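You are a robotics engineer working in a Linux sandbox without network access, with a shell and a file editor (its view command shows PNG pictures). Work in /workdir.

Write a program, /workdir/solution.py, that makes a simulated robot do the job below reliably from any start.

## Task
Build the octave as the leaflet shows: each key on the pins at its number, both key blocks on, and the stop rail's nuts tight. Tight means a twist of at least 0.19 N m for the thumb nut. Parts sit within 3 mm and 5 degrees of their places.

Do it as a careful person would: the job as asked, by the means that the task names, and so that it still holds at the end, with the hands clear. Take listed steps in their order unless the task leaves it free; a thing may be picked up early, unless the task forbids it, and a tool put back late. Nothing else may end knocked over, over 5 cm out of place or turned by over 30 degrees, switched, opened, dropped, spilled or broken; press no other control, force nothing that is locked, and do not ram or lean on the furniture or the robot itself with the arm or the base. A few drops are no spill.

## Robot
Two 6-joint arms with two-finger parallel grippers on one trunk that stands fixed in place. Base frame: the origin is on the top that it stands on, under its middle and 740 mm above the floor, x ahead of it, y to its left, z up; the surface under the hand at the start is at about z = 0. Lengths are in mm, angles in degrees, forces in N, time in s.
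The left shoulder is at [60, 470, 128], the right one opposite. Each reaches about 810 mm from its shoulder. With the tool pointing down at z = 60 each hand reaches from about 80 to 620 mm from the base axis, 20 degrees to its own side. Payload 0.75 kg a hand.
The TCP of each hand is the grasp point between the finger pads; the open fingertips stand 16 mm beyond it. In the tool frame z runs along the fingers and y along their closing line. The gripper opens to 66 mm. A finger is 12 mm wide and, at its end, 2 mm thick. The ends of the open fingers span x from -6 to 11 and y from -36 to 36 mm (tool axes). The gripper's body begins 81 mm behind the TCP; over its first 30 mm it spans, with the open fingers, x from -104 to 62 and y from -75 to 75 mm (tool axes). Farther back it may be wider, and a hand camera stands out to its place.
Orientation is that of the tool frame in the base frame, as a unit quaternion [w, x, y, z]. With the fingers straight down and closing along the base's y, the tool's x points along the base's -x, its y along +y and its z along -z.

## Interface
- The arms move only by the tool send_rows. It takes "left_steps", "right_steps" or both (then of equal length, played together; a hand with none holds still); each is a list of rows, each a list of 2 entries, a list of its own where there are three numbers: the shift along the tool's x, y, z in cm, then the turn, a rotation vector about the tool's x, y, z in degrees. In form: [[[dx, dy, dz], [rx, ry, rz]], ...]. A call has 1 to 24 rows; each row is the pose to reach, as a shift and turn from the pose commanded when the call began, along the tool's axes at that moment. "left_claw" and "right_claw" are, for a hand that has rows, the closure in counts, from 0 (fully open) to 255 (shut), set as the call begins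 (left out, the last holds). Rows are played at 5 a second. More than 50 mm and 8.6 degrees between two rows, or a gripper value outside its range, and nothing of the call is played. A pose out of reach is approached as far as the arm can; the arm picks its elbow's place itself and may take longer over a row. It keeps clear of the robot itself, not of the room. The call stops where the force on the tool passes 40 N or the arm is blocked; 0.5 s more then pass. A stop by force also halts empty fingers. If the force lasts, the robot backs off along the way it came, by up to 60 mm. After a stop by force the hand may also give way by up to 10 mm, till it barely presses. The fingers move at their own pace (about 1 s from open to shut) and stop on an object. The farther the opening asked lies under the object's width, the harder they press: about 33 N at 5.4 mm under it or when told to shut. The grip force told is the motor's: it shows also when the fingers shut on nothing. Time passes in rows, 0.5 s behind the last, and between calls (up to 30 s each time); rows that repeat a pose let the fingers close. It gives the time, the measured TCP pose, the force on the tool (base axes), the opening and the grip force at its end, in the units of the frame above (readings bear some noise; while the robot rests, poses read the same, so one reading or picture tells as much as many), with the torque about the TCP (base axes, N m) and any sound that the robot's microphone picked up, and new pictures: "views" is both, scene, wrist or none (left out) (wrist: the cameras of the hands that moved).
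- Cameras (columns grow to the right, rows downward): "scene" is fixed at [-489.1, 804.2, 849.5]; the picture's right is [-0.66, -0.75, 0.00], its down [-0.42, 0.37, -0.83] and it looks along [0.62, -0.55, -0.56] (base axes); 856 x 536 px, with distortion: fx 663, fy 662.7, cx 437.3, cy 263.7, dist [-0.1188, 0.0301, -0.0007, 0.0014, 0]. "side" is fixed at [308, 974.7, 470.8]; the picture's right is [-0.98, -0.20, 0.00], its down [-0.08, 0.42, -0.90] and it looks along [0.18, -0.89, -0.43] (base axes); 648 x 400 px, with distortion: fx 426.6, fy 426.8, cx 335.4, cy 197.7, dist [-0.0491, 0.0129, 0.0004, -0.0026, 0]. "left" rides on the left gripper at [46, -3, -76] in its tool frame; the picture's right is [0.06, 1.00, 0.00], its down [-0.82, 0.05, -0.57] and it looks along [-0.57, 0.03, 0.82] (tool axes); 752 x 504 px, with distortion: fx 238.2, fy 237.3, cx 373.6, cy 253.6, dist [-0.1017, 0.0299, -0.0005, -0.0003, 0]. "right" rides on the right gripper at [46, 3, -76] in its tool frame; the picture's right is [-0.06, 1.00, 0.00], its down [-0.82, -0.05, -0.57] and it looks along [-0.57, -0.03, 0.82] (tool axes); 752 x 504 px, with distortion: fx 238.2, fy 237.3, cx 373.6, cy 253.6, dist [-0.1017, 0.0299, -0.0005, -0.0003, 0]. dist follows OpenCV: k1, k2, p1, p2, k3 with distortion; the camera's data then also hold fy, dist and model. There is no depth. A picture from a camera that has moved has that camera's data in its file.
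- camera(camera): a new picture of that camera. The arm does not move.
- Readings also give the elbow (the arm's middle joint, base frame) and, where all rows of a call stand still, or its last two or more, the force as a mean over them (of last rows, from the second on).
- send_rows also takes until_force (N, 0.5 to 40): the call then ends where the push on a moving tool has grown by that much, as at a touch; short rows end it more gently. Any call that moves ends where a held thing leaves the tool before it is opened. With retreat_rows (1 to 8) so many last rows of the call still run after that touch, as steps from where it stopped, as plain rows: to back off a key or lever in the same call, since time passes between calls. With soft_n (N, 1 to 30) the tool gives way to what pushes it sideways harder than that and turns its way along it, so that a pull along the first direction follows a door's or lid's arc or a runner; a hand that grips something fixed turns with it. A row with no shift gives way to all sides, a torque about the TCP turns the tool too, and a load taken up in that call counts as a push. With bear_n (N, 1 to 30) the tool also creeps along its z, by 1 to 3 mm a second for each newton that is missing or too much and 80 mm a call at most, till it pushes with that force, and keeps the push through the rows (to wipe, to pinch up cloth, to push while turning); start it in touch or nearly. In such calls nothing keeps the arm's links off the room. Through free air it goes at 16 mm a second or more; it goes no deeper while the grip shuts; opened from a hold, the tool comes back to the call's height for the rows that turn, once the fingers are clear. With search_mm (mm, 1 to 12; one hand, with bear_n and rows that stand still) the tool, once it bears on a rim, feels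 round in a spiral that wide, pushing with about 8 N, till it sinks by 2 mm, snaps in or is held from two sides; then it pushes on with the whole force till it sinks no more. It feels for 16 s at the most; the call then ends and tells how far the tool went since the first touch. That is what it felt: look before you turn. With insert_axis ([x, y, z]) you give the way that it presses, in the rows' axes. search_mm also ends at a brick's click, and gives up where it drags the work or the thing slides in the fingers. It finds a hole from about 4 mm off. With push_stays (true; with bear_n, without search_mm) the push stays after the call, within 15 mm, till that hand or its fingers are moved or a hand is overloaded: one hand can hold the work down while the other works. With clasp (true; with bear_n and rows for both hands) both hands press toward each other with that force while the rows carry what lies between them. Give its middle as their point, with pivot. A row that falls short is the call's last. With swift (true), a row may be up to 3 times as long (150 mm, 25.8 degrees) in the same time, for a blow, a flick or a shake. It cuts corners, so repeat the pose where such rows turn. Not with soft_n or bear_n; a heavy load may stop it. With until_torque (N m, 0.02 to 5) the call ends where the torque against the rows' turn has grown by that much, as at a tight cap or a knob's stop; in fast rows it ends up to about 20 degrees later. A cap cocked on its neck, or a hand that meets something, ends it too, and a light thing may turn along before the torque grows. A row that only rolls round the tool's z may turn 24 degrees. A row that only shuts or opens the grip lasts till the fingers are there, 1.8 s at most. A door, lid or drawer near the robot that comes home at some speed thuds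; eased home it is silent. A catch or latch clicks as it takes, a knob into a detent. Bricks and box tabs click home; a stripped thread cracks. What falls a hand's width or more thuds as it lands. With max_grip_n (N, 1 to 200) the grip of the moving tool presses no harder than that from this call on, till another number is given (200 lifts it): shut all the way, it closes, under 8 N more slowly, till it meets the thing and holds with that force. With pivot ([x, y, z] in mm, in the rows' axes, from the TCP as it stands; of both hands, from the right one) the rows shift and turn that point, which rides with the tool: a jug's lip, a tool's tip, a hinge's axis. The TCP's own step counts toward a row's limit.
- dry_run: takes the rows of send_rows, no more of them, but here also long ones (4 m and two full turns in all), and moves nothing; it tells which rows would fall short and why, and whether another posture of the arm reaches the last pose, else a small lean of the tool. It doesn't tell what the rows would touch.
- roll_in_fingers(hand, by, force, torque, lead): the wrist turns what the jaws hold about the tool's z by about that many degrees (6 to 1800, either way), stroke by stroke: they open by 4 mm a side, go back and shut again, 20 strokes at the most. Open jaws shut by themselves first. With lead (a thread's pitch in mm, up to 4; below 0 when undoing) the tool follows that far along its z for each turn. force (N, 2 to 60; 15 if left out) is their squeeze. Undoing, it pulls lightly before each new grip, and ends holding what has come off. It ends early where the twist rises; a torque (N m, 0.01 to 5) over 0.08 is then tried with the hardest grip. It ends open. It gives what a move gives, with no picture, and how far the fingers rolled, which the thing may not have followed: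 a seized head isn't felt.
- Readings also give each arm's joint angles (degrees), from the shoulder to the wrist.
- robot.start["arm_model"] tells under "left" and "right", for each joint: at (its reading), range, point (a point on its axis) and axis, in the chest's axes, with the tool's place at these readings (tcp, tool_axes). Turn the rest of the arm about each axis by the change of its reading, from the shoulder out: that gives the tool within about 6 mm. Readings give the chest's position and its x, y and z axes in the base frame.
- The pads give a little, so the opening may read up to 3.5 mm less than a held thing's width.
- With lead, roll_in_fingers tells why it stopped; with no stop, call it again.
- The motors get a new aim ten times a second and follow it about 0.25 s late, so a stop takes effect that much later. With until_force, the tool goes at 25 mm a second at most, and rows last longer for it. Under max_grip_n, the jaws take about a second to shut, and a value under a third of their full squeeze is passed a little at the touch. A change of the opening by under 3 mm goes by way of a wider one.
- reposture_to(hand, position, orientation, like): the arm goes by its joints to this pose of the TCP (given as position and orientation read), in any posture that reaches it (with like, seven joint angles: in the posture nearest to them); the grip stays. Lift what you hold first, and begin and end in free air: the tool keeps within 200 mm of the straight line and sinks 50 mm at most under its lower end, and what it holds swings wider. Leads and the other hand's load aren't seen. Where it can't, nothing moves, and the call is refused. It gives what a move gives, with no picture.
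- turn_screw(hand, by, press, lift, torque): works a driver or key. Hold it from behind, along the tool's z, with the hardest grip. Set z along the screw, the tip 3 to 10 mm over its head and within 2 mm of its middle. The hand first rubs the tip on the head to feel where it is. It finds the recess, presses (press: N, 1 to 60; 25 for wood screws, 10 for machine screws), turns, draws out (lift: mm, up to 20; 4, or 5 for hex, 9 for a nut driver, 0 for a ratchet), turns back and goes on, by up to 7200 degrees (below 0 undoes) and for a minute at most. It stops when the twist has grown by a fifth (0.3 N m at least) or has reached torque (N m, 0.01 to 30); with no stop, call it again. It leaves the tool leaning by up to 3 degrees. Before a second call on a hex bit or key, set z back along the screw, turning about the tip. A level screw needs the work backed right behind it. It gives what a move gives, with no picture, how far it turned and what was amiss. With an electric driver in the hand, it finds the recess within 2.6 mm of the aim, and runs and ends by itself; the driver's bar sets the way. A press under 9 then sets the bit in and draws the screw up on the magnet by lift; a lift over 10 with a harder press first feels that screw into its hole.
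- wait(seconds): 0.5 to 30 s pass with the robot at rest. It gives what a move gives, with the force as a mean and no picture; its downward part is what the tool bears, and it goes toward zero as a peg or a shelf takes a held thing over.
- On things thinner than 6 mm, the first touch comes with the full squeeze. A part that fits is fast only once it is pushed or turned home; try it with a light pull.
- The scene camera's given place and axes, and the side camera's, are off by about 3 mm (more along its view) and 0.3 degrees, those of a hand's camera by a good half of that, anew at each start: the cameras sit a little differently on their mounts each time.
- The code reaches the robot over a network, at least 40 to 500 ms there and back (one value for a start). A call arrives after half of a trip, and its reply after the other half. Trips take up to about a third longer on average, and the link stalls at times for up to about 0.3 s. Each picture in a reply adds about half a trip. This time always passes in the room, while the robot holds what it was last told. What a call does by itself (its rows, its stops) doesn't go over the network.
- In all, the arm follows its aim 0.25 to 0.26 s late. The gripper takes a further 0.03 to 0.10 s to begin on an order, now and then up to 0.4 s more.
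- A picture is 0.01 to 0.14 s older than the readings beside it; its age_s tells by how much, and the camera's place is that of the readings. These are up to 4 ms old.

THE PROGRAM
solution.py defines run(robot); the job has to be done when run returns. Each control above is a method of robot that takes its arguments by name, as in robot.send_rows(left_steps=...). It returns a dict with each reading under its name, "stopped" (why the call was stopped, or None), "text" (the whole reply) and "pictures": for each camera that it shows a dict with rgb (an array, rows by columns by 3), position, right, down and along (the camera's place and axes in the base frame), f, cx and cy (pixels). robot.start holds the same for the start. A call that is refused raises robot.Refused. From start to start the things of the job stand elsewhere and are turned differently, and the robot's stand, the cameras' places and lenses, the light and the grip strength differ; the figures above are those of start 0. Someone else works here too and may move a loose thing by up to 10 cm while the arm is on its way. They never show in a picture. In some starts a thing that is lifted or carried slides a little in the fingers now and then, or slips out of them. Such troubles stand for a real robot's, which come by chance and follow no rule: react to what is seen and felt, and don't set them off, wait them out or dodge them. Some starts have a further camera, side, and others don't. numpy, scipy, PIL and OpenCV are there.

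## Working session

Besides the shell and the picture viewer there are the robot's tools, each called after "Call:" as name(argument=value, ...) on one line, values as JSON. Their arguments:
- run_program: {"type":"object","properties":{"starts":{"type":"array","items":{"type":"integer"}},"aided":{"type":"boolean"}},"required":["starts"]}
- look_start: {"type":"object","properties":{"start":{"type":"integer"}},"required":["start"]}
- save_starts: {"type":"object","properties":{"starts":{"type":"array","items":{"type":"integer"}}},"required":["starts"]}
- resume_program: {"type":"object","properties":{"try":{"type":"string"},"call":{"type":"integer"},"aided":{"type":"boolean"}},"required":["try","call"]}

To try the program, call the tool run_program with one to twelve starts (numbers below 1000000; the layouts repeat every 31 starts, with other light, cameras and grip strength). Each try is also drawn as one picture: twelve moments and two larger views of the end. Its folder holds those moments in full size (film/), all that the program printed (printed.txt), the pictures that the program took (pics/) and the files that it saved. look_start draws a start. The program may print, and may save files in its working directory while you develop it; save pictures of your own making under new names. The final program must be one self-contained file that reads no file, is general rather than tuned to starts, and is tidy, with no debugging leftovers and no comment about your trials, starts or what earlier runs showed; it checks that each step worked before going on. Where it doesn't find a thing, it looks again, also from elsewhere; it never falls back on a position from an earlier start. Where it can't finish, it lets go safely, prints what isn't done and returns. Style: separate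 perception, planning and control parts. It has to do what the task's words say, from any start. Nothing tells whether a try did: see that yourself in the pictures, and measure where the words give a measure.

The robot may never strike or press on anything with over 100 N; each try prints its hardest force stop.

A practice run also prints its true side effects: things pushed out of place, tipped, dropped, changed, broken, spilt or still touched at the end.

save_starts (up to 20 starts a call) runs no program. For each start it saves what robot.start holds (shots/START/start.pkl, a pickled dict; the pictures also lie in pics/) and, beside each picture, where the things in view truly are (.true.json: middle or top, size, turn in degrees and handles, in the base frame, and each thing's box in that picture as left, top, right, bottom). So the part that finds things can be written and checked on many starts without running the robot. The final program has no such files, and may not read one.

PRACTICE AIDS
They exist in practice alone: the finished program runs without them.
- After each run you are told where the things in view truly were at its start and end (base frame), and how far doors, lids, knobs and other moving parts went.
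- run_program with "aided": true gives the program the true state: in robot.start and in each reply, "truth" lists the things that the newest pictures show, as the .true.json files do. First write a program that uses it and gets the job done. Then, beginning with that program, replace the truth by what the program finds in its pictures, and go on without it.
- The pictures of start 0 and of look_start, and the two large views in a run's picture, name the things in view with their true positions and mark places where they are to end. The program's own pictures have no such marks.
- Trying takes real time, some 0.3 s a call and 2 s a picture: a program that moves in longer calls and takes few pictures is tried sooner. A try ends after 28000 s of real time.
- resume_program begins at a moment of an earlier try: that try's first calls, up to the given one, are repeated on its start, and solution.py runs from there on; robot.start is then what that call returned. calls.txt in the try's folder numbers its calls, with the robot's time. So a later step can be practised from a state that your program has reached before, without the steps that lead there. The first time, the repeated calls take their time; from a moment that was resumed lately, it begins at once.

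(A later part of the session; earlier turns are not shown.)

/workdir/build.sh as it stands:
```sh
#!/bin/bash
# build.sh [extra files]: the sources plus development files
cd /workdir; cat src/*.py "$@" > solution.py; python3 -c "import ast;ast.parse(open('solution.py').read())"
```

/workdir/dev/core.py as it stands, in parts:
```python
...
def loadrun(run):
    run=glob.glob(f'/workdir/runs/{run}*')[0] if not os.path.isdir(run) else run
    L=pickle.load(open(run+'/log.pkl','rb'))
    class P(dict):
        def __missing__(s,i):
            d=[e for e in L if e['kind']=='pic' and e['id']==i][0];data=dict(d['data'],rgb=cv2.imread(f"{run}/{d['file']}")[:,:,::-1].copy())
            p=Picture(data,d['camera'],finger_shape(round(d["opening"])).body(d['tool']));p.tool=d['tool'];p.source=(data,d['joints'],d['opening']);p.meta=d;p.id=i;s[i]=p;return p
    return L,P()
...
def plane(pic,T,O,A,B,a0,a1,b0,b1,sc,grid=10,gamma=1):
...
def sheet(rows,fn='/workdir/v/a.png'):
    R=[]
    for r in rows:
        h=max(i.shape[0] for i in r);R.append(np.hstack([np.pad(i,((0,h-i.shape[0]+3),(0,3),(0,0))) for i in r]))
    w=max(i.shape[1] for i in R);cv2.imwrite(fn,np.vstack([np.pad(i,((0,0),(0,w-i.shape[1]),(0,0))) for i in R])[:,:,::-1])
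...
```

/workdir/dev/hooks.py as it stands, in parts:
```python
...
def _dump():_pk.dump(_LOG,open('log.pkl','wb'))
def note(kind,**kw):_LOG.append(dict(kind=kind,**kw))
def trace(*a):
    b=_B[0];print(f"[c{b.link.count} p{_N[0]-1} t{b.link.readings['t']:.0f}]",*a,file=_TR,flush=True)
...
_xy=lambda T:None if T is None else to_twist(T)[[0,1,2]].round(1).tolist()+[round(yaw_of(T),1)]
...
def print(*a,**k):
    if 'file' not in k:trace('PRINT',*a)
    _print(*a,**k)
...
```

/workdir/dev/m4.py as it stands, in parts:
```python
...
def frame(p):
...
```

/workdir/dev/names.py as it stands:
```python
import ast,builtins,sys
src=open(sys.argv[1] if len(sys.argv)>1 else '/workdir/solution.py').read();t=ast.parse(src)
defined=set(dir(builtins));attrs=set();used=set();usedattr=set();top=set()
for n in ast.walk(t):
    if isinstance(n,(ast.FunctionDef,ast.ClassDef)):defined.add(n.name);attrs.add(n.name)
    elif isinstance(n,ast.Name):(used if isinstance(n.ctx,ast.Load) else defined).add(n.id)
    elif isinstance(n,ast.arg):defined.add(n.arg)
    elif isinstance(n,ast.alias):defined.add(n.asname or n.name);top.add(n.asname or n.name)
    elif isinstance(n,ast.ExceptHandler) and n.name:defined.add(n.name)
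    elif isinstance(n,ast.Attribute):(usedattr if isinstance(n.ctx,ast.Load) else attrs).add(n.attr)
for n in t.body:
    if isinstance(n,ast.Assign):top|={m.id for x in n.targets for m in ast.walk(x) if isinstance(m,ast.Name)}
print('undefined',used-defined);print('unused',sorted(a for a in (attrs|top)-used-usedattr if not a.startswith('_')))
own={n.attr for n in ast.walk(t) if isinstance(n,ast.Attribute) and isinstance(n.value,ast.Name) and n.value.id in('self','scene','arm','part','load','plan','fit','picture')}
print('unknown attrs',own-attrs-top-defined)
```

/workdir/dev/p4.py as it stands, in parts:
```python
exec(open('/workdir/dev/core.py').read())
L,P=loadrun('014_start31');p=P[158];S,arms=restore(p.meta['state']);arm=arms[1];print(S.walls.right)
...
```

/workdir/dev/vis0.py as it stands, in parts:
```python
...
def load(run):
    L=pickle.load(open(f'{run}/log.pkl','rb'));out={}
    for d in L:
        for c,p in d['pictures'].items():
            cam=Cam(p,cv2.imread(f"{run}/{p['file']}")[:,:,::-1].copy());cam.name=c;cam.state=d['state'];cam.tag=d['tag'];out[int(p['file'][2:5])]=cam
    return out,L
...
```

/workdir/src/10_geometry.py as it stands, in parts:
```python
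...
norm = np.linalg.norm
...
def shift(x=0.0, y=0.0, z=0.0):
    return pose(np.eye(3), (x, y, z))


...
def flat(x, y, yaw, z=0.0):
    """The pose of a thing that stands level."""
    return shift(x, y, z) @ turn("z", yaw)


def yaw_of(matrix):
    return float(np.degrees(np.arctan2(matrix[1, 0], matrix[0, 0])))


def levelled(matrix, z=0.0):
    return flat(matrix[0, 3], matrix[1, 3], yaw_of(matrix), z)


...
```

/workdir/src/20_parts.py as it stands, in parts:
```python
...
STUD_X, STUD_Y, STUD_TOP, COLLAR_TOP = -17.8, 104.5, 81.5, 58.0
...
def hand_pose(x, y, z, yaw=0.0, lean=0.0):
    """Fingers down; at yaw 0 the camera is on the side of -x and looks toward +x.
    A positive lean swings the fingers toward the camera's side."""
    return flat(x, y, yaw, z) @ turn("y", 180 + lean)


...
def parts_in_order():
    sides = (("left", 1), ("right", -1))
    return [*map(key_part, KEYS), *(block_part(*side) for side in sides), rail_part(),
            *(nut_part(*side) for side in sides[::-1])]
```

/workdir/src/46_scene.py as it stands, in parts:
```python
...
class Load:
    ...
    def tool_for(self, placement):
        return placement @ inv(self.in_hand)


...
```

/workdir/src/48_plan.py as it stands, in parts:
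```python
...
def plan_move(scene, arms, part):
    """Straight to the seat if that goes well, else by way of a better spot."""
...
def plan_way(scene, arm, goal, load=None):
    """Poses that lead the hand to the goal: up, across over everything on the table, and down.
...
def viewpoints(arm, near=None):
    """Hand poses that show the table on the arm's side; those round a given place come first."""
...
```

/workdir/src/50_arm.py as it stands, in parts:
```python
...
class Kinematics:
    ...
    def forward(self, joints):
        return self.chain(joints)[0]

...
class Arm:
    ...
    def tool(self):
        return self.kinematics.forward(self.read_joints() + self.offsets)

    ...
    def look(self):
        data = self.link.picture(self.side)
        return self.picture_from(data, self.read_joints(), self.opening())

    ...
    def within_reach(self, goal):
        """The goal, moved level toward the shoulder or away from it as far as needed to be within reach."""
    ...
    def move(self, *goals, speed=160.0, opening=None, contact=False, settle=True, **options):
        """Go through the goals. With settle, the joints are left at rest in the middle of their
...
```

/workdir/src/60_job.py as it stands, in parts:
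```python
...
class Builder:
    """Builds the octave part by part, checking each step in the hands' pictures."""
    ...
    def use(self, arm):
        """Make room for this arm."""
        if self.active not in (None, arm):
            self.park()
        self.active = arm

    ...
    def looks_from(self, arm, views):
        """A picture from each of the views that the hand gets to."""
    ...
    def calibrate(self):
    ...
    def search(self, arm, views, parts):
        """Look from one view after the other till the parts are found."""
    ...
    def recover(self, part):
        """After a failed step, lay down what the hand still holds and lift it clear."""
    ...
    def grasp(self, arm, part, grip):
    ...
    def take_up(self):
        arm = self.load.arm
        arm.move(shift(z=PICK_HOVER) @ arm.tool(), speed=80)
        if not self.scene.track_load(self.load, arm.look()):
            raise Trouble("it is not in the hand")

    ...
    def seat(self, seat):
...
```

View /workdir/v/a.png

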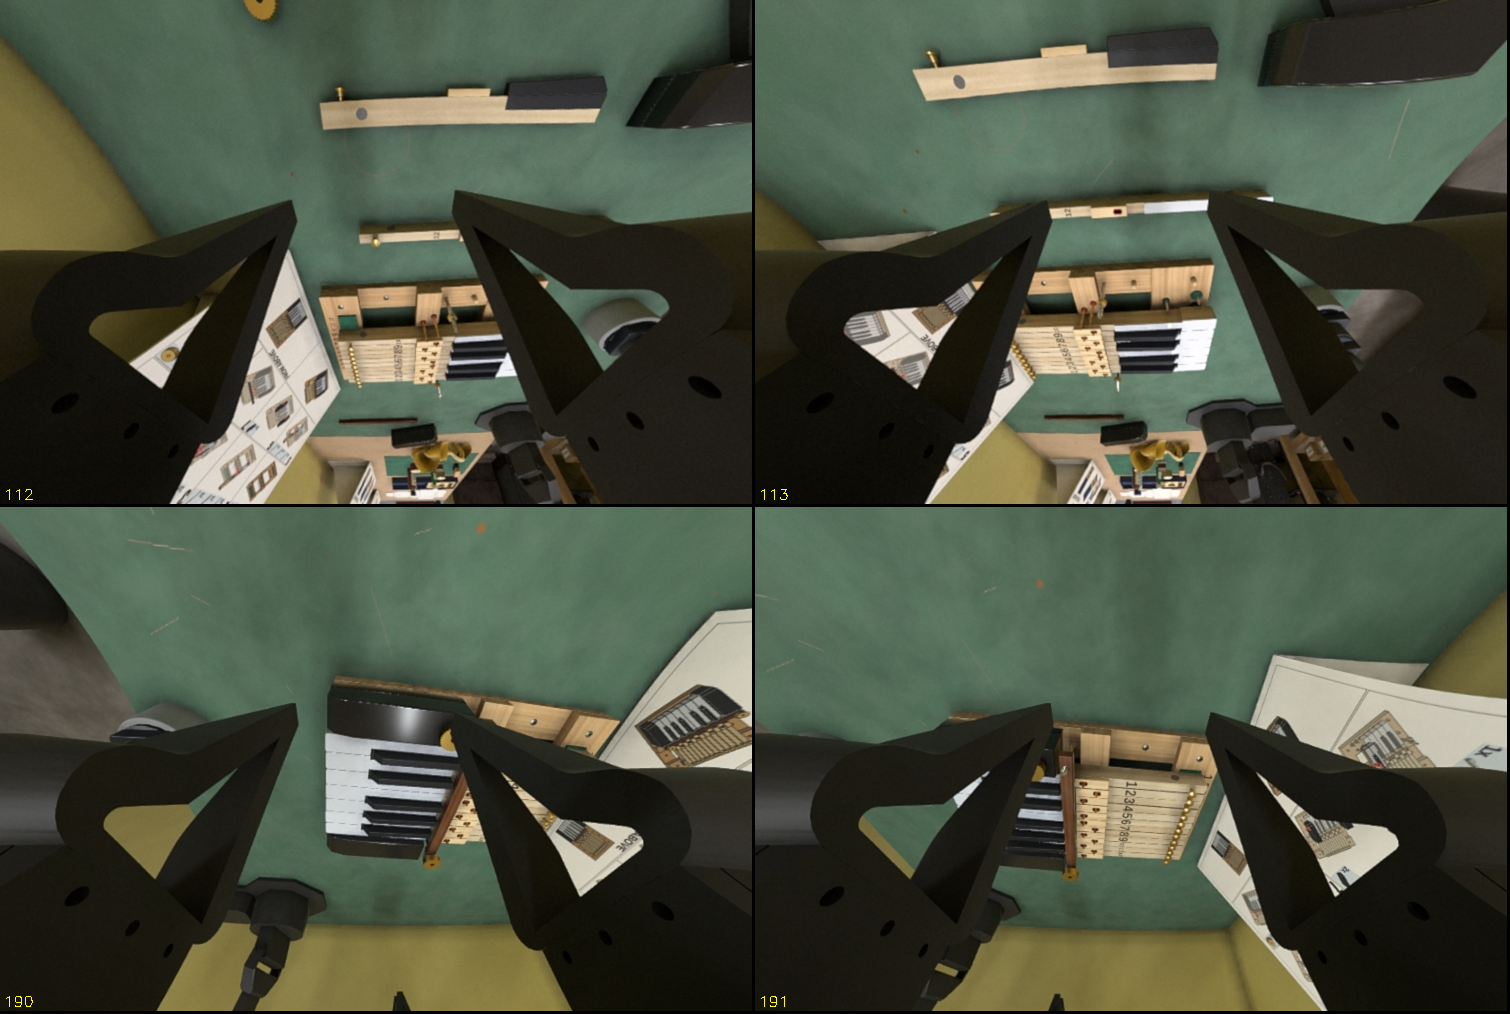

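```bash
cd /workdir; cat > dev/x3.py <<'EOF'


# ---- experiment: how dropped parts land ----
import os as _os,re as _re
_START=int(_re.search(r'start(\d+)',_os.getcwd())[1])
def _run3(self):
    rng=np.random.default_rng(_START);S=self.scene
    self.calibrate()
    for arm in self.arms[::-1]:
        self.search(arm, viewpoints(arm)[:8], [part for part in S.parts if part.side == arm.side])
    chosen=[S.parts[i] for i in(14,12,*sorted(rng.choice(6,2,replace=False)),*sorted(6+rng.choice(6,2,replace=False)),13,15,16)]
    for part in chosen:
        if part.pose is None:continue
        try:
            plan=plan_move(S,self.arms,part)
            if plan is None or plan.slide:continue
            arm=plan.arm;part.pose=plan.source;self.use(arm);self.grasp(arm,part,plan.grip);self.take_up()
            target=shift(z=20)@plan.spot if plan.seat is None else S.frame@shift(z=max(part.entry+12,STUD_TOP+6-plan.seat[2,3]))@plan.seat
            route=arm.route(plan_way(S,arm,arm.within_reach(self.load.tool_for(target)),self.load),160.)
            cut=min(len(route)-2,int(rng.integers(5,12)) if part.number else 6)
            T=[arm.kinematics.forward(j) for j in route]
            arm.move(*T[2:cut:3],T[cut],settle=False)
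            where=arm.tool()@self.load.in_hand
            arm.move(*T[cut+1:cut+4],opening=66,contact=True);self.load=None
            note('drop',part=S.parts.index(part),where=where,pic=_N[0]);trace('DROP',part.name,_xy(where))
            arm.look()
            for p in self.looks_from(arm,[hand_pose(*where[:2,3],200,yaw_of(where)+y)@shift(20) for y in(90,-90)]):
                near=sorted(self.link.truth or [],key=lambda t:norm(np.array(t['centre'][:2])-where[:2,3]))[:3]
                trace('   ',[(t['name'][-9:],t['centre'],t.get('tilt'),t['yaw']) for t in near])
        except Trouble as t:
            print(t)
            if self.active:
                try:self.recover(part)
                except Trouble:pass
        _dump()
Builder.run=_run3
EOF
./build.sh dev/hooks.py dev/x3.py; python3 dev/names.py
```

```text
undefined set()
unused []
unknown attrs set()
```

Call:
run_program(starts=[33,34,35,36,38,39,42,44], aided=true)

```text
start 33: the program ran to its end; ended at 550 s after 191 calls; force stops 0; side effects: none; picture: runs/018_start33/film.png
truly, at the start (base frame, mm): octave frame middle [382.0, -2.0, 41.0], turned -88.0 degrees; loose natural key middle [374.0, 169.0, 19.0], turned -89.0 degrees; loose sharp key middle [308.0, 215.0, 19.0], turned -90.0 degrees; loose natural key middle [384.0, 258.0, 19.0], turned 90.0 degrees; loose sharp key middle [453.0, 304.0, 19.0], turned -89.0 degrees; loose natural key middle [385.0, 354.0, 19.0], turned -92.0 degrees; loose natural key middle [388.0, 401.0, 19.0], turned -90.0 degrees; loose sharp key middle [430.0, -160.0, 19.0], turned -88.0 degrees; loose natural key middle [405.0, -216.0, 19.0], turned -90.0 degrees; loose sharp key middle [412.0, -249.0, 19.0], turned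 -90.0 degrees; loose natural key middle [413.0, -288.0, 19.0], turned -88.0 degrees; loose sharp key middle [438.0, -335.0, 19.0], turned -94.0 degrees; loose natural key middle [387.0, -380.0, 19.0], turned -90.0 degrees; key block middle [232.0, 508.0, 24.0], turned 4.0 degrees; key block middle [301.0, -451.0, 24.0], turned -76.0 degrees; key stop rail middle [474.0, 499.0, 6.0], turned 19.0 degrees
truly, at the end (base frame, mm): octave frame middle [382.0, -2.0, 41.0], turned -88.0 degrees; loose natural key middle [374.0, 169.0, 19.0], turned -89.0 degrees; loose sharp key middle [308.0, 215.0, 19.0], turned -90.0 degrees; loose natural key middle [397.0, 269.0, 9.0], turned -11.0 degrees; loose sharp key middle [453.0, 298.0, 20.0], turned -90.0 degrees; loose natural key middle [385.0, 354.0, 19.0], turned -93.0 degrees; loose natural key middle [387.0, 326.0, 19.0], turned -90.0 degrees; loose sharp key middle [419.0, -22.0, 66.0], turned 52.0 degrees; loose natural key middle [405.0, -216.0, 19.0], turned -90.0 degrees; loose sharp key middle [412.0, -249.0, 19.0], turned -90.0 degrees; loose natural key middle [413.0, -288.0, 19.0], turned -88.0 degrees; loose sharp key middle [415.0, -185.0, 19.0], turned -91.0 degrees; loose natural key middle [387.0, -379.0, 19.0], turned -90.0 degrees; key block middle [212.0, 481.0, 20.0], turned 155.0 degrees; key block middle [325.0, -459.0, 20.0], turned 97.0 degrees; key stop rail middle [438.0, 448.0, 6.0], turned 16.0 degrees
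A view is left out: the left hand has no way to [254. 447. 200.]

start 34: the program ran to its end; ended at 527 s after 193 calls; force stops 0; side effects: none; picture: runs/018_start34/film.png
truly, at the start (base frame, mm): octave frame middle [348.0, -47.0, 41.0], turned -92.0 degrees; loose natural key middle [368.0, 130.0, 19.0], turned -93.0 degrees; loose sharp key middle [425.0, 179.0, 19.0], turned -91.0 degrees; loose natural key middle [357.0, 215.0, 19.0], turned -90.0 degrees; loose sharp key middle [347.0, 256.0, 19.0], turned -89.0 degrees; loose natural key middle [405.0, 300.0, 19.0], turned -90.0 degrees; loose natural key middle [381.0, 344.0, 19.0], turned -92.0 degrees; loose sharp key middle [414.0, -213.0, 19.0], turned -90.0 degrees; loose natural key middle [400.0, -251.0, 19.0], turned -91.0 degrees; loose sharp key middle [426.0, -291.0, 19.0], turned -88.0 degrees; loose natural key middle [401.0, -338.0, 19.0], turned -89.0 degrees; loose sharp key middle [417.0, -388.0, 19.0], turned -86.0 degrees; loose natural key middle [424.0, -437.0, 19.0], turned -89.0 degrees; key block middle [315.0, 477.0, 24.0], turned 31.0 degrees; key block middle [310.0, -520.0, 24.0], turned -121.0 degrees; key stop rail middle [518.0, 524.0, 6.0], turned -80.0 degrees
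truly, at the end (base frame, mm): octave frame middle [348.0, -47.0, 41.0], turned -92.0 degrees; loose natural key middle [347.0, 2.0, 82.0], turned -51.0 degrees; loose sharp key middle [425.0, 179.0, 19.0], turned -91.0 degrees; loose natural key middle [357.0, 215.0, 19.0], turned -90.0 degrees; loose sharp key middle [347.0, 256.0, 19.0], turned -89.0 degrees; loose natural key middle [377.0, 296.0, 19.0], turned -91.0 degrees; loose natural key middle [379.0, 342.0, 19.0], turned -91.0 degrees; loose sharp key middle [414.0, -213.0, 19.0], turned -90.0 degrees; loose natural key middle [400.0, -251.0, 19.0], turned -91.0 degrees; loose sharp key middle [393.0, -295.0, 19.0], turned -88.0 degrees; loose natural key middle [401.0, -340.0, 19.0], turned -88.0 degrees; loose sharp key middle [316.0, -318.0, 19.0], turned -94.0 degrees; loose natural key middle [424.0, -437.0, 19.0], turned -89.0 degrees; key block middle [266.0, 422.0, 20.0], turned 174.0 degrees; key block middle [314.0, -494.0, 24.0], turned -94.0 degrees; key stop rail middle [470.0, 482.0, 6.0], turned -79.0 degrees
A view is left out: the left hand has no way to [486. 494. 200.]

start 35: the program ran to its end; ended at 527 s after 195 calls; force stops 0; side effects: none; picture: runs/018_start35/film.png
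truly, at the start (base frame, mm): octave frame middle [397.0, -41.0, 41.0], turned -88.0 degrees; loose natural key middle [406.0, 133.0, 19.0], turned -92.0 degrees; loose sharp key middle [416.0, 173.0, 19.0], turned -90.0 degrees; loose natural key middle [371.0, 224.0, 19.0], turned -90.0 degrees; loose sharp key middle [414.0, 260.0, 19.0], turned -90.0 degrees; loose natural key middle [390.0, 300.0, 19.0], turned -90.0 degrees; loose natural key middle [343.0, 379.0, 19.0], turned -93.0 degrees; loose sharp key middle [413.0, -207.0, 19.0], turned -92.0 degrees; loose natural key middle [391.0, -251.0, 19.0], turned -90.0 degrees; loose sharp key middle [349.0, -296.0, 19.0], turned -93.0 degrees; loose natural key middle [494.0, -348.0, 19.0], turned -91.0 degrees; loose sharp key middle [402.0, -391.0, 19.0], turned -87.0 degrees; loose natural key middle [370.0, -441.0, 19.0], turned -93.0 degrees; key block middle [389.0, 453.0, 24.0], turned 104.0 degrees; key block middle [242.0, -530.0, 24.0], turned 66.0 degrees; key stop rail middle [606.0, 367.0, 6.0], turned 80.0 degrees
truly, at the end (base frame, mm): octave frame middle [397.0, -41.0, 41.0], turned -88.0 degrees; loose natural key middle [406.0, 133.0, 19.0], turned -92.0 degrees; loose sharp key middle [416.0, 173.0, 19.0], turned -90.0 degrees; loose natural key middle [378.0, 32.0, 80.0], turned -43.0 degrees; loose sharp key middle [415.0, 288.0, 7.0], turned -44.0 degrees; loose natural key middle [387.0, 255.0, 19.0], turned -91.0 degrees; loose natural key middle [343.0, 379.0, 19.0], turned -93.0 degrees; loose sharp key middle [412.0, -179.0, 19.0], turned -87.0 degrees; loose natural key middle [390.0, -222.0, 19.0], turned -89.0 degrees; loose sharp key middle [349.0, -296.0, 19.0],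 turned -93.0 degrees; loose natural key middle [494.0, -348.0, 19.0], turned -91.0 degrees; loose sharp key middle [402.0, -391.0, 19.0], turned -87.0 degrees; loose natural key middle [370.0, -441.0, 19.0], turned -93.0 degrees; key block middle [378.0, 411.0, 24.0], turned 91.0 degrees; key block middle [253.0, -498.0, 24.0], turned 78.0 degrees; key stop rail middle [590.0, 342.0, 6.0], turned 88.0 degrees
A view is left out: the left hand has no way to [569. 338. 200.]
A view is left out: the right hand has no way to [ 523. -490.  200.]

start 36: the program ran to its end; ended at 511 s after 185 calls; force stops 0; side effects: none; picture: runs/018_start36/film.png
truly, at the start (base frame, mm): octave frame middle [373.0, -47.0, 41.0], turned -92.0 degrees; loose natural key middle [363.0, 132.0, 19.0], turned -93.0 degrees; loose sharp key middle [417.0, 174.0, 19.0], turned -90.0 degrees; loose natural key middle [330.0, 220.0, 19.0], turned -90.0 degrees; loose sharp key middle [414.0, 260.0, 19.0], turned -90.0 degrees; loose natural key middle [390.0, 298.0, 19.0], turned -90.0 degrees; loose natural key middle [441.0, 366.0, 19.0], turned 82.0 degrees; loose sharp key middle [439.0, -205.0, 19.0], turned -91.0 degrees; loose natural key middle [367.0, -257.0, 19.0], turned -90.0 degrees; loose sharp key middle [477.0, -298.0, 19.0], turned -87.0 degrees; loose natural key middle [390.0, -340.0, 19.0], turned -90.0 degrees; loose sharp key middle [410.0, -385.0, 19.0], turned -90.0 degrees; loose natural key middle [405.0, -420.0, 19.0], turned -90.0 degrees; key block middle [270.0, 471.0, 24.0], turned 112.0 degrees; key block middle [346.0, -536.0, 24.0], turned 16.0 degrees; key stop rail middle [527.0, 478.0, 6.0], turned -161.0 degrees
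truly, at the end (base frame, mm): octave frame middle [373.0, -47.0, 41.0], turned -92.0 degrees; loose natural key middle [361.0, 29.0, 74.0], turned -134.0 degrees; loose sharp key middle [389.0, 48.0, 42.0], turned 93.0 degrees; loose natural key middle [330.0, 220.0, 19.0], turned -90.0 degrees; loose sharp key middle [414.0, 260.0, 19.0], turned -90.0 degrees; loose natural key middle [390.0, 298.0, 19.0], turned -90.0 degrees; loose natural key middle [441.0, 366.0, 19.0], turned 82.0 degrees; loose sharp key middle [314.0, -278.0, 19.0], turned -91.0 degrees; loose natural key middle [367.0, -257.0, 19.0], turned -90.0 degrees; loose sharp key middle [477.0, -298.0, 19.0], turned -87.0 degrees; loose natural key middle [390.0, -340.0, 19.0], turned -90.0 degrees; loose sharp key middle [410.0, -385.0, 19.0], turned -90.0 degrees; loose natural key middle [357.0, -440.0, 19.0], turned -91.0 degrees; key block middle [270.0, 440.0, 24.0], turned 128.0 degrees; key block middle [340.0, -501.0, 39.0], turned 17.0 degrees; key stop rail middle [481.0, 450.0, 7.0], turned -163.0 degrees
it is not where it was seen

start 38: the program ran to its end; ended at 537 s after 175 calls; force stops 0; side effects: none; picture: runs/018_start38/film.png
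truly, at the start (base frame, mm): octave frame middle [403.0, -45.0, 41.0], turned -93.0 degrees; loose natural key middle [437.0, 135.0, 19.0], turned -90.0 degrees; loose sharp key middle [417.0, 174.0, 19.0], turned -90.0 degrees; loose natural key middle [385.0, 217.0, 19.0], turned -90.0 degrees; loose sharp key middle [414.0, 260.0, 19.0], turned -90.0 degrees; loose natural key middle [426.0, 296.0, 19.0], turned -91.0 degrees; loose natural key middle [383.0, 374.0, 19.0], turned 91.0 degrees; loose sharp key middle [371.0, -211.0, 19.0], turned -92.0 degrees; loose natural key middle [391.0, -252.0, 19.0], turned -89.0 degrees; loose sharp key middle [412.0, -299.0, 19.0], turned -90.0 degrees; loose natural key middle [390.0, -340.0, 19.0], turned -90.0 degrees; loose sharp key middle [410.0, -385.0, 19.0], turned -90.0 degrees; loose natural key middle [387.0, -428.0, 19.0], turned -92.0 degrees; key block middle [304.0, 446.0, 24.0], turned -90.0 degrees; key block middle [277.0, -537.0, 24.0], turned -136.0 degrees; key stop rail middle [590.0, 470.0, 6.0], turned -158.0 degrees
truly, at the end (base frame, mm): octave frame middle [403.0, -45.0, 41.0], turned -93.0 degrees; loose natural key middle [437.0, 135.0, 19.0], turned -90.0 degrees; loose sharp key middle [421.0, 49.0, 49.0], turned -88.0 degrees; loose natural key middle [390.0, 111.0, 9.0], turned -1.0 degrees; loose sharp key middle [414.0, 260.0, 19.0], turned -90.0 degrees; loose natural key middle [426.0, 296.0, 19.0], turned -91.0 degrees; loose natural key middle [383.0, 374.0, 19.0], turned 91.0 degrees; loose sharp key middle [417.0, -82.0, 54.0], turned -90.0 degrees; loose natural key middle [391.0, -252.0, 19.0], turned -89.0 degrees; loose sharp key middle [412.0, -299.0, 19.0],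 turned -90.0 degrees; loose natural key middle [390.0, -340.0, 19.0], turned -90.0 degrees; loose sharp key middle [410.0, -385.0, 19.0], turned -90.0 degrees; loose natural key middle [387.0, -454.0, 9.0], turned -180.0 degrees; key block middle [307.0, 427.0, 20.0], turned 85.0 degrees; key block middle [318.0, -504.0, 32.0], turned 99.0 degrees; key stop rail middle [533.0, 434.0, 6.0], turned -163.0 degrees
it is not where it was seen
the fingers did not close on it

start 39: the program ran to its end; ended at 502 s after 193 calls; force stops 0; side effects: none; picture: runs/018_start39/film.png
truly, at the start (base frame, mm): octave frame middle [384.0, -35.0, 41.0], turned -89.0 degrees; loose natural key middle [351.0, 131.0, 19.0], turned -92.0 degrees; loose sharp key middle [426.0, 173.0, 19.0], turned -90.0 degrees; loose natural key middle [385.0, 217.0, 19.0], turned -90.0 degrees; loose sharp key middle [445.0, 258.0, 19.0], turned -91.0 degrees; loose natural key middle [486.0, 306.0, 19.0], turned -88.0 degrees; loose natural key middle [387.0, 351.0, 19.0], turned -90.0 degrees; loose sharp key middle [334.0, -209.0, 19.0], turned -90.0 degrees; loose natural key middle [397.0, -251.0, 19.0], turned -91.0 degrees; loose sharp key middle [398.0, -292.0, 19.0], turned -90.0 degrees; loose natural key middle [421.0, -339.0, 19.0], turned -89.0 degrees; loose sharp key middle [410.0, -385.0, 19.0], turned -90.0 degrees; loose natural key middle [445.0, -427.0, 19.0], turned -87.0 degrees; key block middle [380.0, 449.0, 24.0], turned 133.0 degrees; key block middle [267.0, -509.0, 24.0], turned -70.0 degrees; key stop rail middle [597.0, 403.0, 6.0], turned -180.0 degrees
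truly, at the end (base frame, mm): octave frame middle [384.0, -35.0, 41.0], turned -89.0 degrees; loose natural key middle [351.0, 131.0, 19.0], turned -92.0 degrees; loose sharp key middle [426.0, 173.0, 19.0], turned -90.0 degrees; loose natural key middle [385.0, 217.0, 19.0], turned -90.0 degrees; loose sharp key middle [409.0, 258.0, 19.0], turned -92.0 degrees; loose natural key middle [486.0, 306.0, 19.0], turned -88.0 degrees; loose natural key middle [382.0, 259.0, 56.0], turned -90.0 degrees; loose sharp key middle [402.0, -50.0, 73.0], turned -49.0 degrees; loose natural key middle [397.0, -251.0, 19.0], turned -91.0 degrees; loose sharp key middle [398.0, -292.0, 19.0], turned -90.0 degrees; loose natural key middle [421.0, -339.0, 19.0], turned -89.0 degrees; loose sharp key middle [404.0, -224.0, 19.0], turned -89.0 degrees; loose natural key middle [445.0, -427.0, 19.0], turned -87.0 degrees; key block middle [367.0, 418.0, 24.0], turned 110.0 degrees; key block middle [250.0, -451.0, 43.0], turned -84.0 degrees; key stop rail middle [545.0, 363.0, 7.0], turned -179.0 degrees

start 42: the program ran to its end; ended at 514 s after 188 calls; force stops 0; side effects: none; picture: runs/018_start42/film.png
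truly, at the start (base frame, mm): octave frame middle [383.0, -49.0, 41.0], turned -94.0 degrees; loose natural key middle [363.0, 131.0, 19.0], turned -92.0 degrees; loose sharp key middle [404.0, 181.0, 19.0], turned -88.0 degrees; loose natural key middle [405.0, 222.0, 19.0], turned -91.0 degrees; loose sharp key middle [414.0, 260.0, 19.0], turned -90.0 degrees; loose natural key middle [364.0, 301.0, 19.0], turned -88.0 degrees; loose natural key middle [321.0, 351.0, 19.0], turned -91.0 degrees; loose sharp key middle [414.0, -213.0, 19.0], turned -90.0 degrees; loose natural key middle [391.0, -251.0, 19.0], turned -90.0 degrees; loose sharp key middle [448.0, -295.0, 19.0], turned -89.0 degrees; loose natural key middle [398.0, -339.0, 19.0], turned -91.0 degrees; loose sharp key middle [410.0, -385.0, 19.0], turned -90.0 degrees; loose natural key middle [373.0, -425.0, 19.0], turned -92.0 degrees; key block middle [281.0, 464.0, 24.0], turned 65.0 degrees; key block middle [302.0, -482.0, 24.0], turned -88.0 degrees; key stop rail middle [516.0, 441.0, 6.0], turned 25.0 degrees
truly, at the end (base frame, mm): octave frame middle [383.0, -49.0, 41.0], turned -94.0 degrees; loose natural key middle [363.0, 131.0, 19.0], turned -92.0 degrees; loose sharp key middle [404.0, 178.0, 19.0], turned -87.0 degrees; loose natural key middle [405.0, 222.0, 19.0], turned -91.0 degrees; loose sharp key middle [414.0, 260.0, 19.0], turned -90.0 degrees; loose natural key middle [366.0, 274.0, 19.0], turned -89.0 degrees; loose natural key middle [345.0, 196.0, 19.0], turned -87.0 degrees; loose sharp key middle [396.0, -185.0, 32.0], turned -81.0 degrees; loose natural key middle [380.0, -238.0, 19.0], turned -84.0 degrees; loose sharp key middle [448.0, -295.0, 19.0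], turned -89.0 degrees; loose natural key middle [398.0, -339.0, 19.0], turned -91.0 degrees; loose sharp key middle [410.0, -385.0, 19.0], turned -90.0 degrees; loose natural key middle [373.0, -425.0, 19.0], turned -92.0 degrees; key block middle [278.0, 437.0, 24.0], turned 51.0 degrees; key block middle [298.0, -421.0, 50.0], turned -89.0 degrees; key stop rail middle [509.0, 439.0, 6.0], turned 25.0 degrees
the left hand was stopped: stopped in row 6 (left hand): the held thing left the tool; the commanded pose is now the measured one
it is not in the hand

start 44: the program ran to its end; ended at 494 s after 184 calls; force stops 0; side effects: none; picture: runs/018_start44/film.png
truly, at the start (base frame, mm): octave frame middle [383.0, -54.0, 41.0], turned -88.0 degrees; loose natural key middle [412.0, 120.0, 19.0], turned -95.0 degrees; loose sharp key middle [417.0, 174.0, 19.0], turned -90.0 degrees; loose natural key middle [385.0, 217.0, 19.0], turned -90.0 degrees; loose sharp key middle [414.0, 260.0, 19.0], turned -90.0 degrees; loose natural key middle [364.0, 304.0, 19.0], turned -89.0 degrees; loose natural key middle [387.0, 351.0, 19.0], turned -90.0 degrees; loose sharp key middle [392.0, -216.0, 19.0], turned -90.0 degrees; loose natural key middle [391.0, -251.0, 19.0], turned -90.0 degrees; loose sharp key middle [455.0, -298.0, 19.0], turned -88.0 degrees; loose natural key middle [390.0, -340.0, 19.0], turned -90.0 degrees; loose sharp key middle [410.0, -385.0, 19.0], turned -90.0 degrees; loose natural key middle [437.0, -436.0, 19.0], turned -94.0 degrees; key block middle [319.0, 453.0, 24.0], turned -9.0 degrees; key block middle [314.0, -539.0, 24.0], turned 86.0 degrees; key stop rail middle [584.0, 456.0, 6.0], turned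 164.0 degrees
truly, at the end (base frame, mm): octave frame middle [383.0, -54.0, 41.0], turned -88.0 degrees; loose natural key middle [412.0, 120.0, 19.0], turned -95.0 degrees; loose sharp key middle [417.0, 174.0, 19.0], turned -90.0 degrees; loose natural key middle [385.0, 217.0, 19.0], turned -90.0 degrees; loose sharp key middle [398.0, 38.0, 48.0], turned -79.0 degrees; loose natural key middle [364.0, 277.0, 19.0], turned -89.0 degrees; loose natural key middle [387.0, 351.0, 19.0], turned -90.0 degrees; loose sharp key middle [392.0, -216.0, 19.0], turned -90.0 degrees; loose natural key middle [391.0, -251.0, 19.0], turned -90.0 degrees; loose sharp key middle [455.0, -298.0, 19.0], turned -88.0 degrees; loose natural key middle [384.0, -279.0, 19.0], turned -89.0 degrees; loose sharp key middle [410.0, -410.0, 6.0], turned -115.0 degrees; loose natural key middle [361.0, -381.0, 14.0], turned -91.0 degrees; key block middle [323.0, 405.0, 34.0], turned -149.0 degrees; key block middle [312.0, -510.0, 24.0], turned 109.0 degrees; key stop rail middle [652.0, 445.0, 6.0], turned 164.0 degrees
it is not where it was seen
A view is left out: the left hand has no way to [326. 386. 200.]
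```

```bash
cd /workdir/dev; cat > /tmp/t.py <<'EOF'
exec(open('/workdir/dev/core.py').read())
names=[p.name for p in parts_in_order()]
tiles={'key':[],'other':[],'nut':[]}
for run in sorted(glob.glob('/workdir/runs/018*')):
    L,P=loadrun(run);n=len([e for e in L if e['kind']=='pic'])
    for e in L:
        if e['kind']!='drop':continue
        p=P[min(n-1,e['pic']+1)];w=e['where'];k='key' if e['part']<12 else 'nut' if e['part']>14 else 'other'
        T=levelled(w);R={'key':190,'other':130,'nut':70}[k];H={'key':70,'other':70,'nut':70}[k]
        im=plane(p,T,(0,0,20),(1,0,0),(0,1,0),-R,R,-H,H,.8,0,.8)
        im=np.ascontiguousarray(im);cv2.putText(im,f"{run[-2:]} p{p.id} {names[e['part']][:7]}",(2,10),0,.35,(255,255,0));tiles[k].append(im)
for k,c in(('key',5),('other',6),('nut',8)):
    t=tiles[k];sheet([t[i:i+c] for i in range(0,len(t),c)],f'/workdir/v/{k}.png')
a=[cv2.imread(f'/workdir/v/{k}.png')[:,:,::-1] for k in tiles];sheet([[x] for x in a])
EOF
python3 /tmp/t.py
```

```text
(no output)
```

View /workdir/v/a.png

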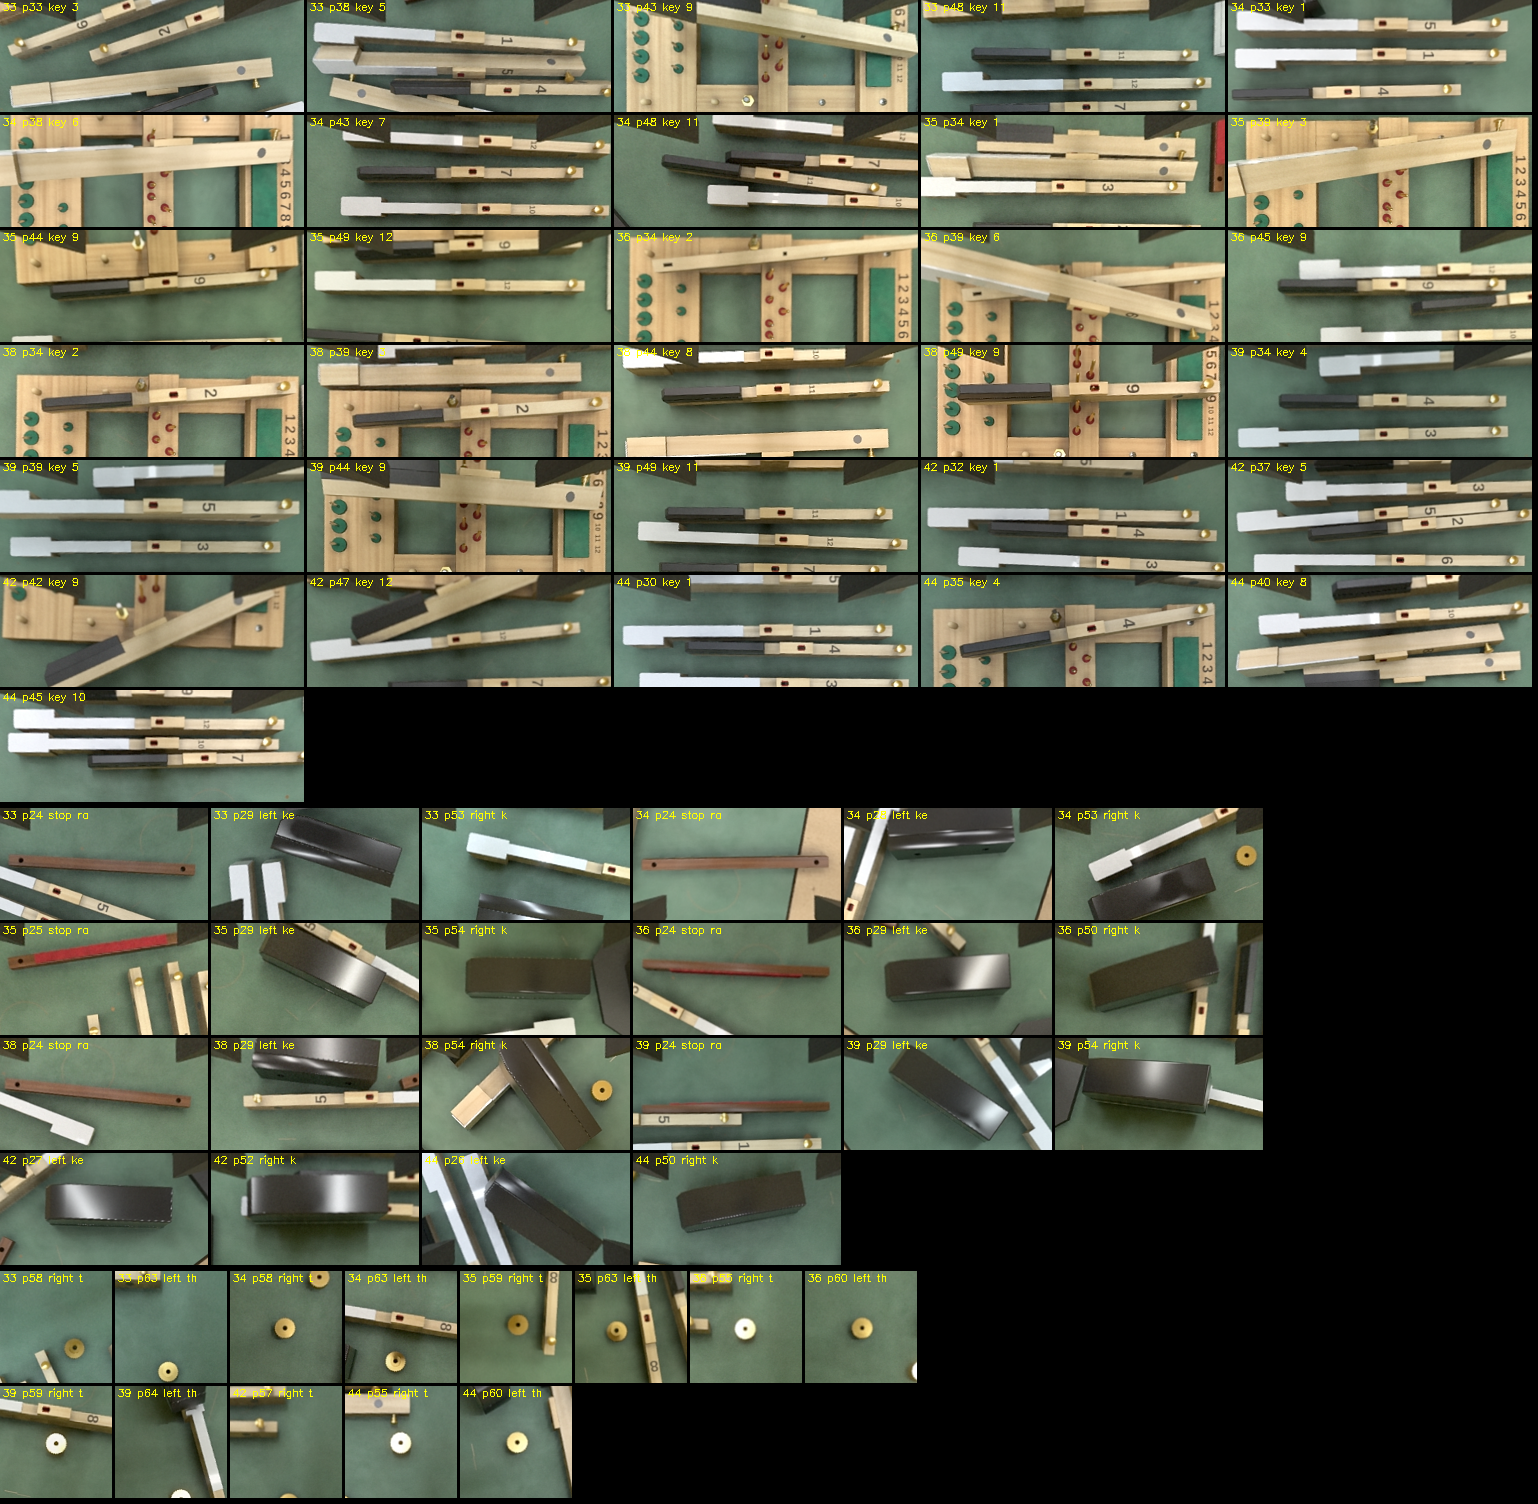

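```bash
cd /workdir/dev; cat > /tmp/t.py <<'EOF'
exec(open('/workdir/dev/core.py').read())
L,P=loadrun('014_start43');L2,Q=loadrun('018_start38');L3,R=loadrun('018_start35');L4,W=loadrun('018_start36')
for t in Q[44].meta['truth']+R[25].meta['truth']+W[24].meta['truth']:
    if t.get('tilt'):print(t)
a=plane(P[113],flat(340,-355,0),(0,0,12),(1,0,0),(0,1,0),-160,160,-35,35,4.5)
b=plane(Q[44],flat(387,-454,0),(0,0,13),(1,0,0),(0,1,0),-175,175,-35,35,4.2)
c=plane(R[25],flat(590,342,88),(0,0,12),(1,0,0),(0,1,0),-140,140,-25,25,5)
d=plane(W[24],flat(481,450,-163),(0,0,14),(1,0,0),(0,1,0),-140,140,-25,25,5)
sheet([[a],[b],[c],[d]])
EOF
python3 /tmp/t.py
```

```text
{'name': 'loose sharp key', 'centre': [421.0, 49.0, 49.0], 'size': [13.0, 279.0, 38.0], 'yaw': -88.0, 'tilt': 1, 'foot_top_z': [27.0, 70.0]}
{'name': 'loose natural key', 'centre': [390.0, 111.0, 9.0], 'size': [23.0, 330.0, 37.0], 'yaw': -1.0, 'tilt': 90, 'foot_top_z': [-5.0, 24.0]}
{'name': 'loose natural key', 'centre': [388.0, -454.0, 9.0], 'size': [23.0, 330.0, 37.0], 'yaw': -179.0, 'tilt': 90, 'foot_top_z': [-7.0, 24.0]}
{'name': 'key block', 'centre': [307.0, 427.0, 20.0], 'size': [40.0, 145.0, 48.0], 'yaw': 85.0, 'tilt': 90, 'foot_top_z': [0.0, 40.0]}
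{'name': 'key stop rail', 'centre': [590.0, 342.0, 6.0], 'size': [240.0, 14.0, 12.0], 'yaw': 88.0, 'tilt': 180, 'foot_top_z': [0.0, 13.0]}
{'name': 'key stop rail', 'centre': [481.0, 450.0, 7.0], 'size': [240.0, 14.0, 12.0], 'yaw': -163.0, 'tilt': 90, 'foot_top_z': [0.0, 14.0]}
```

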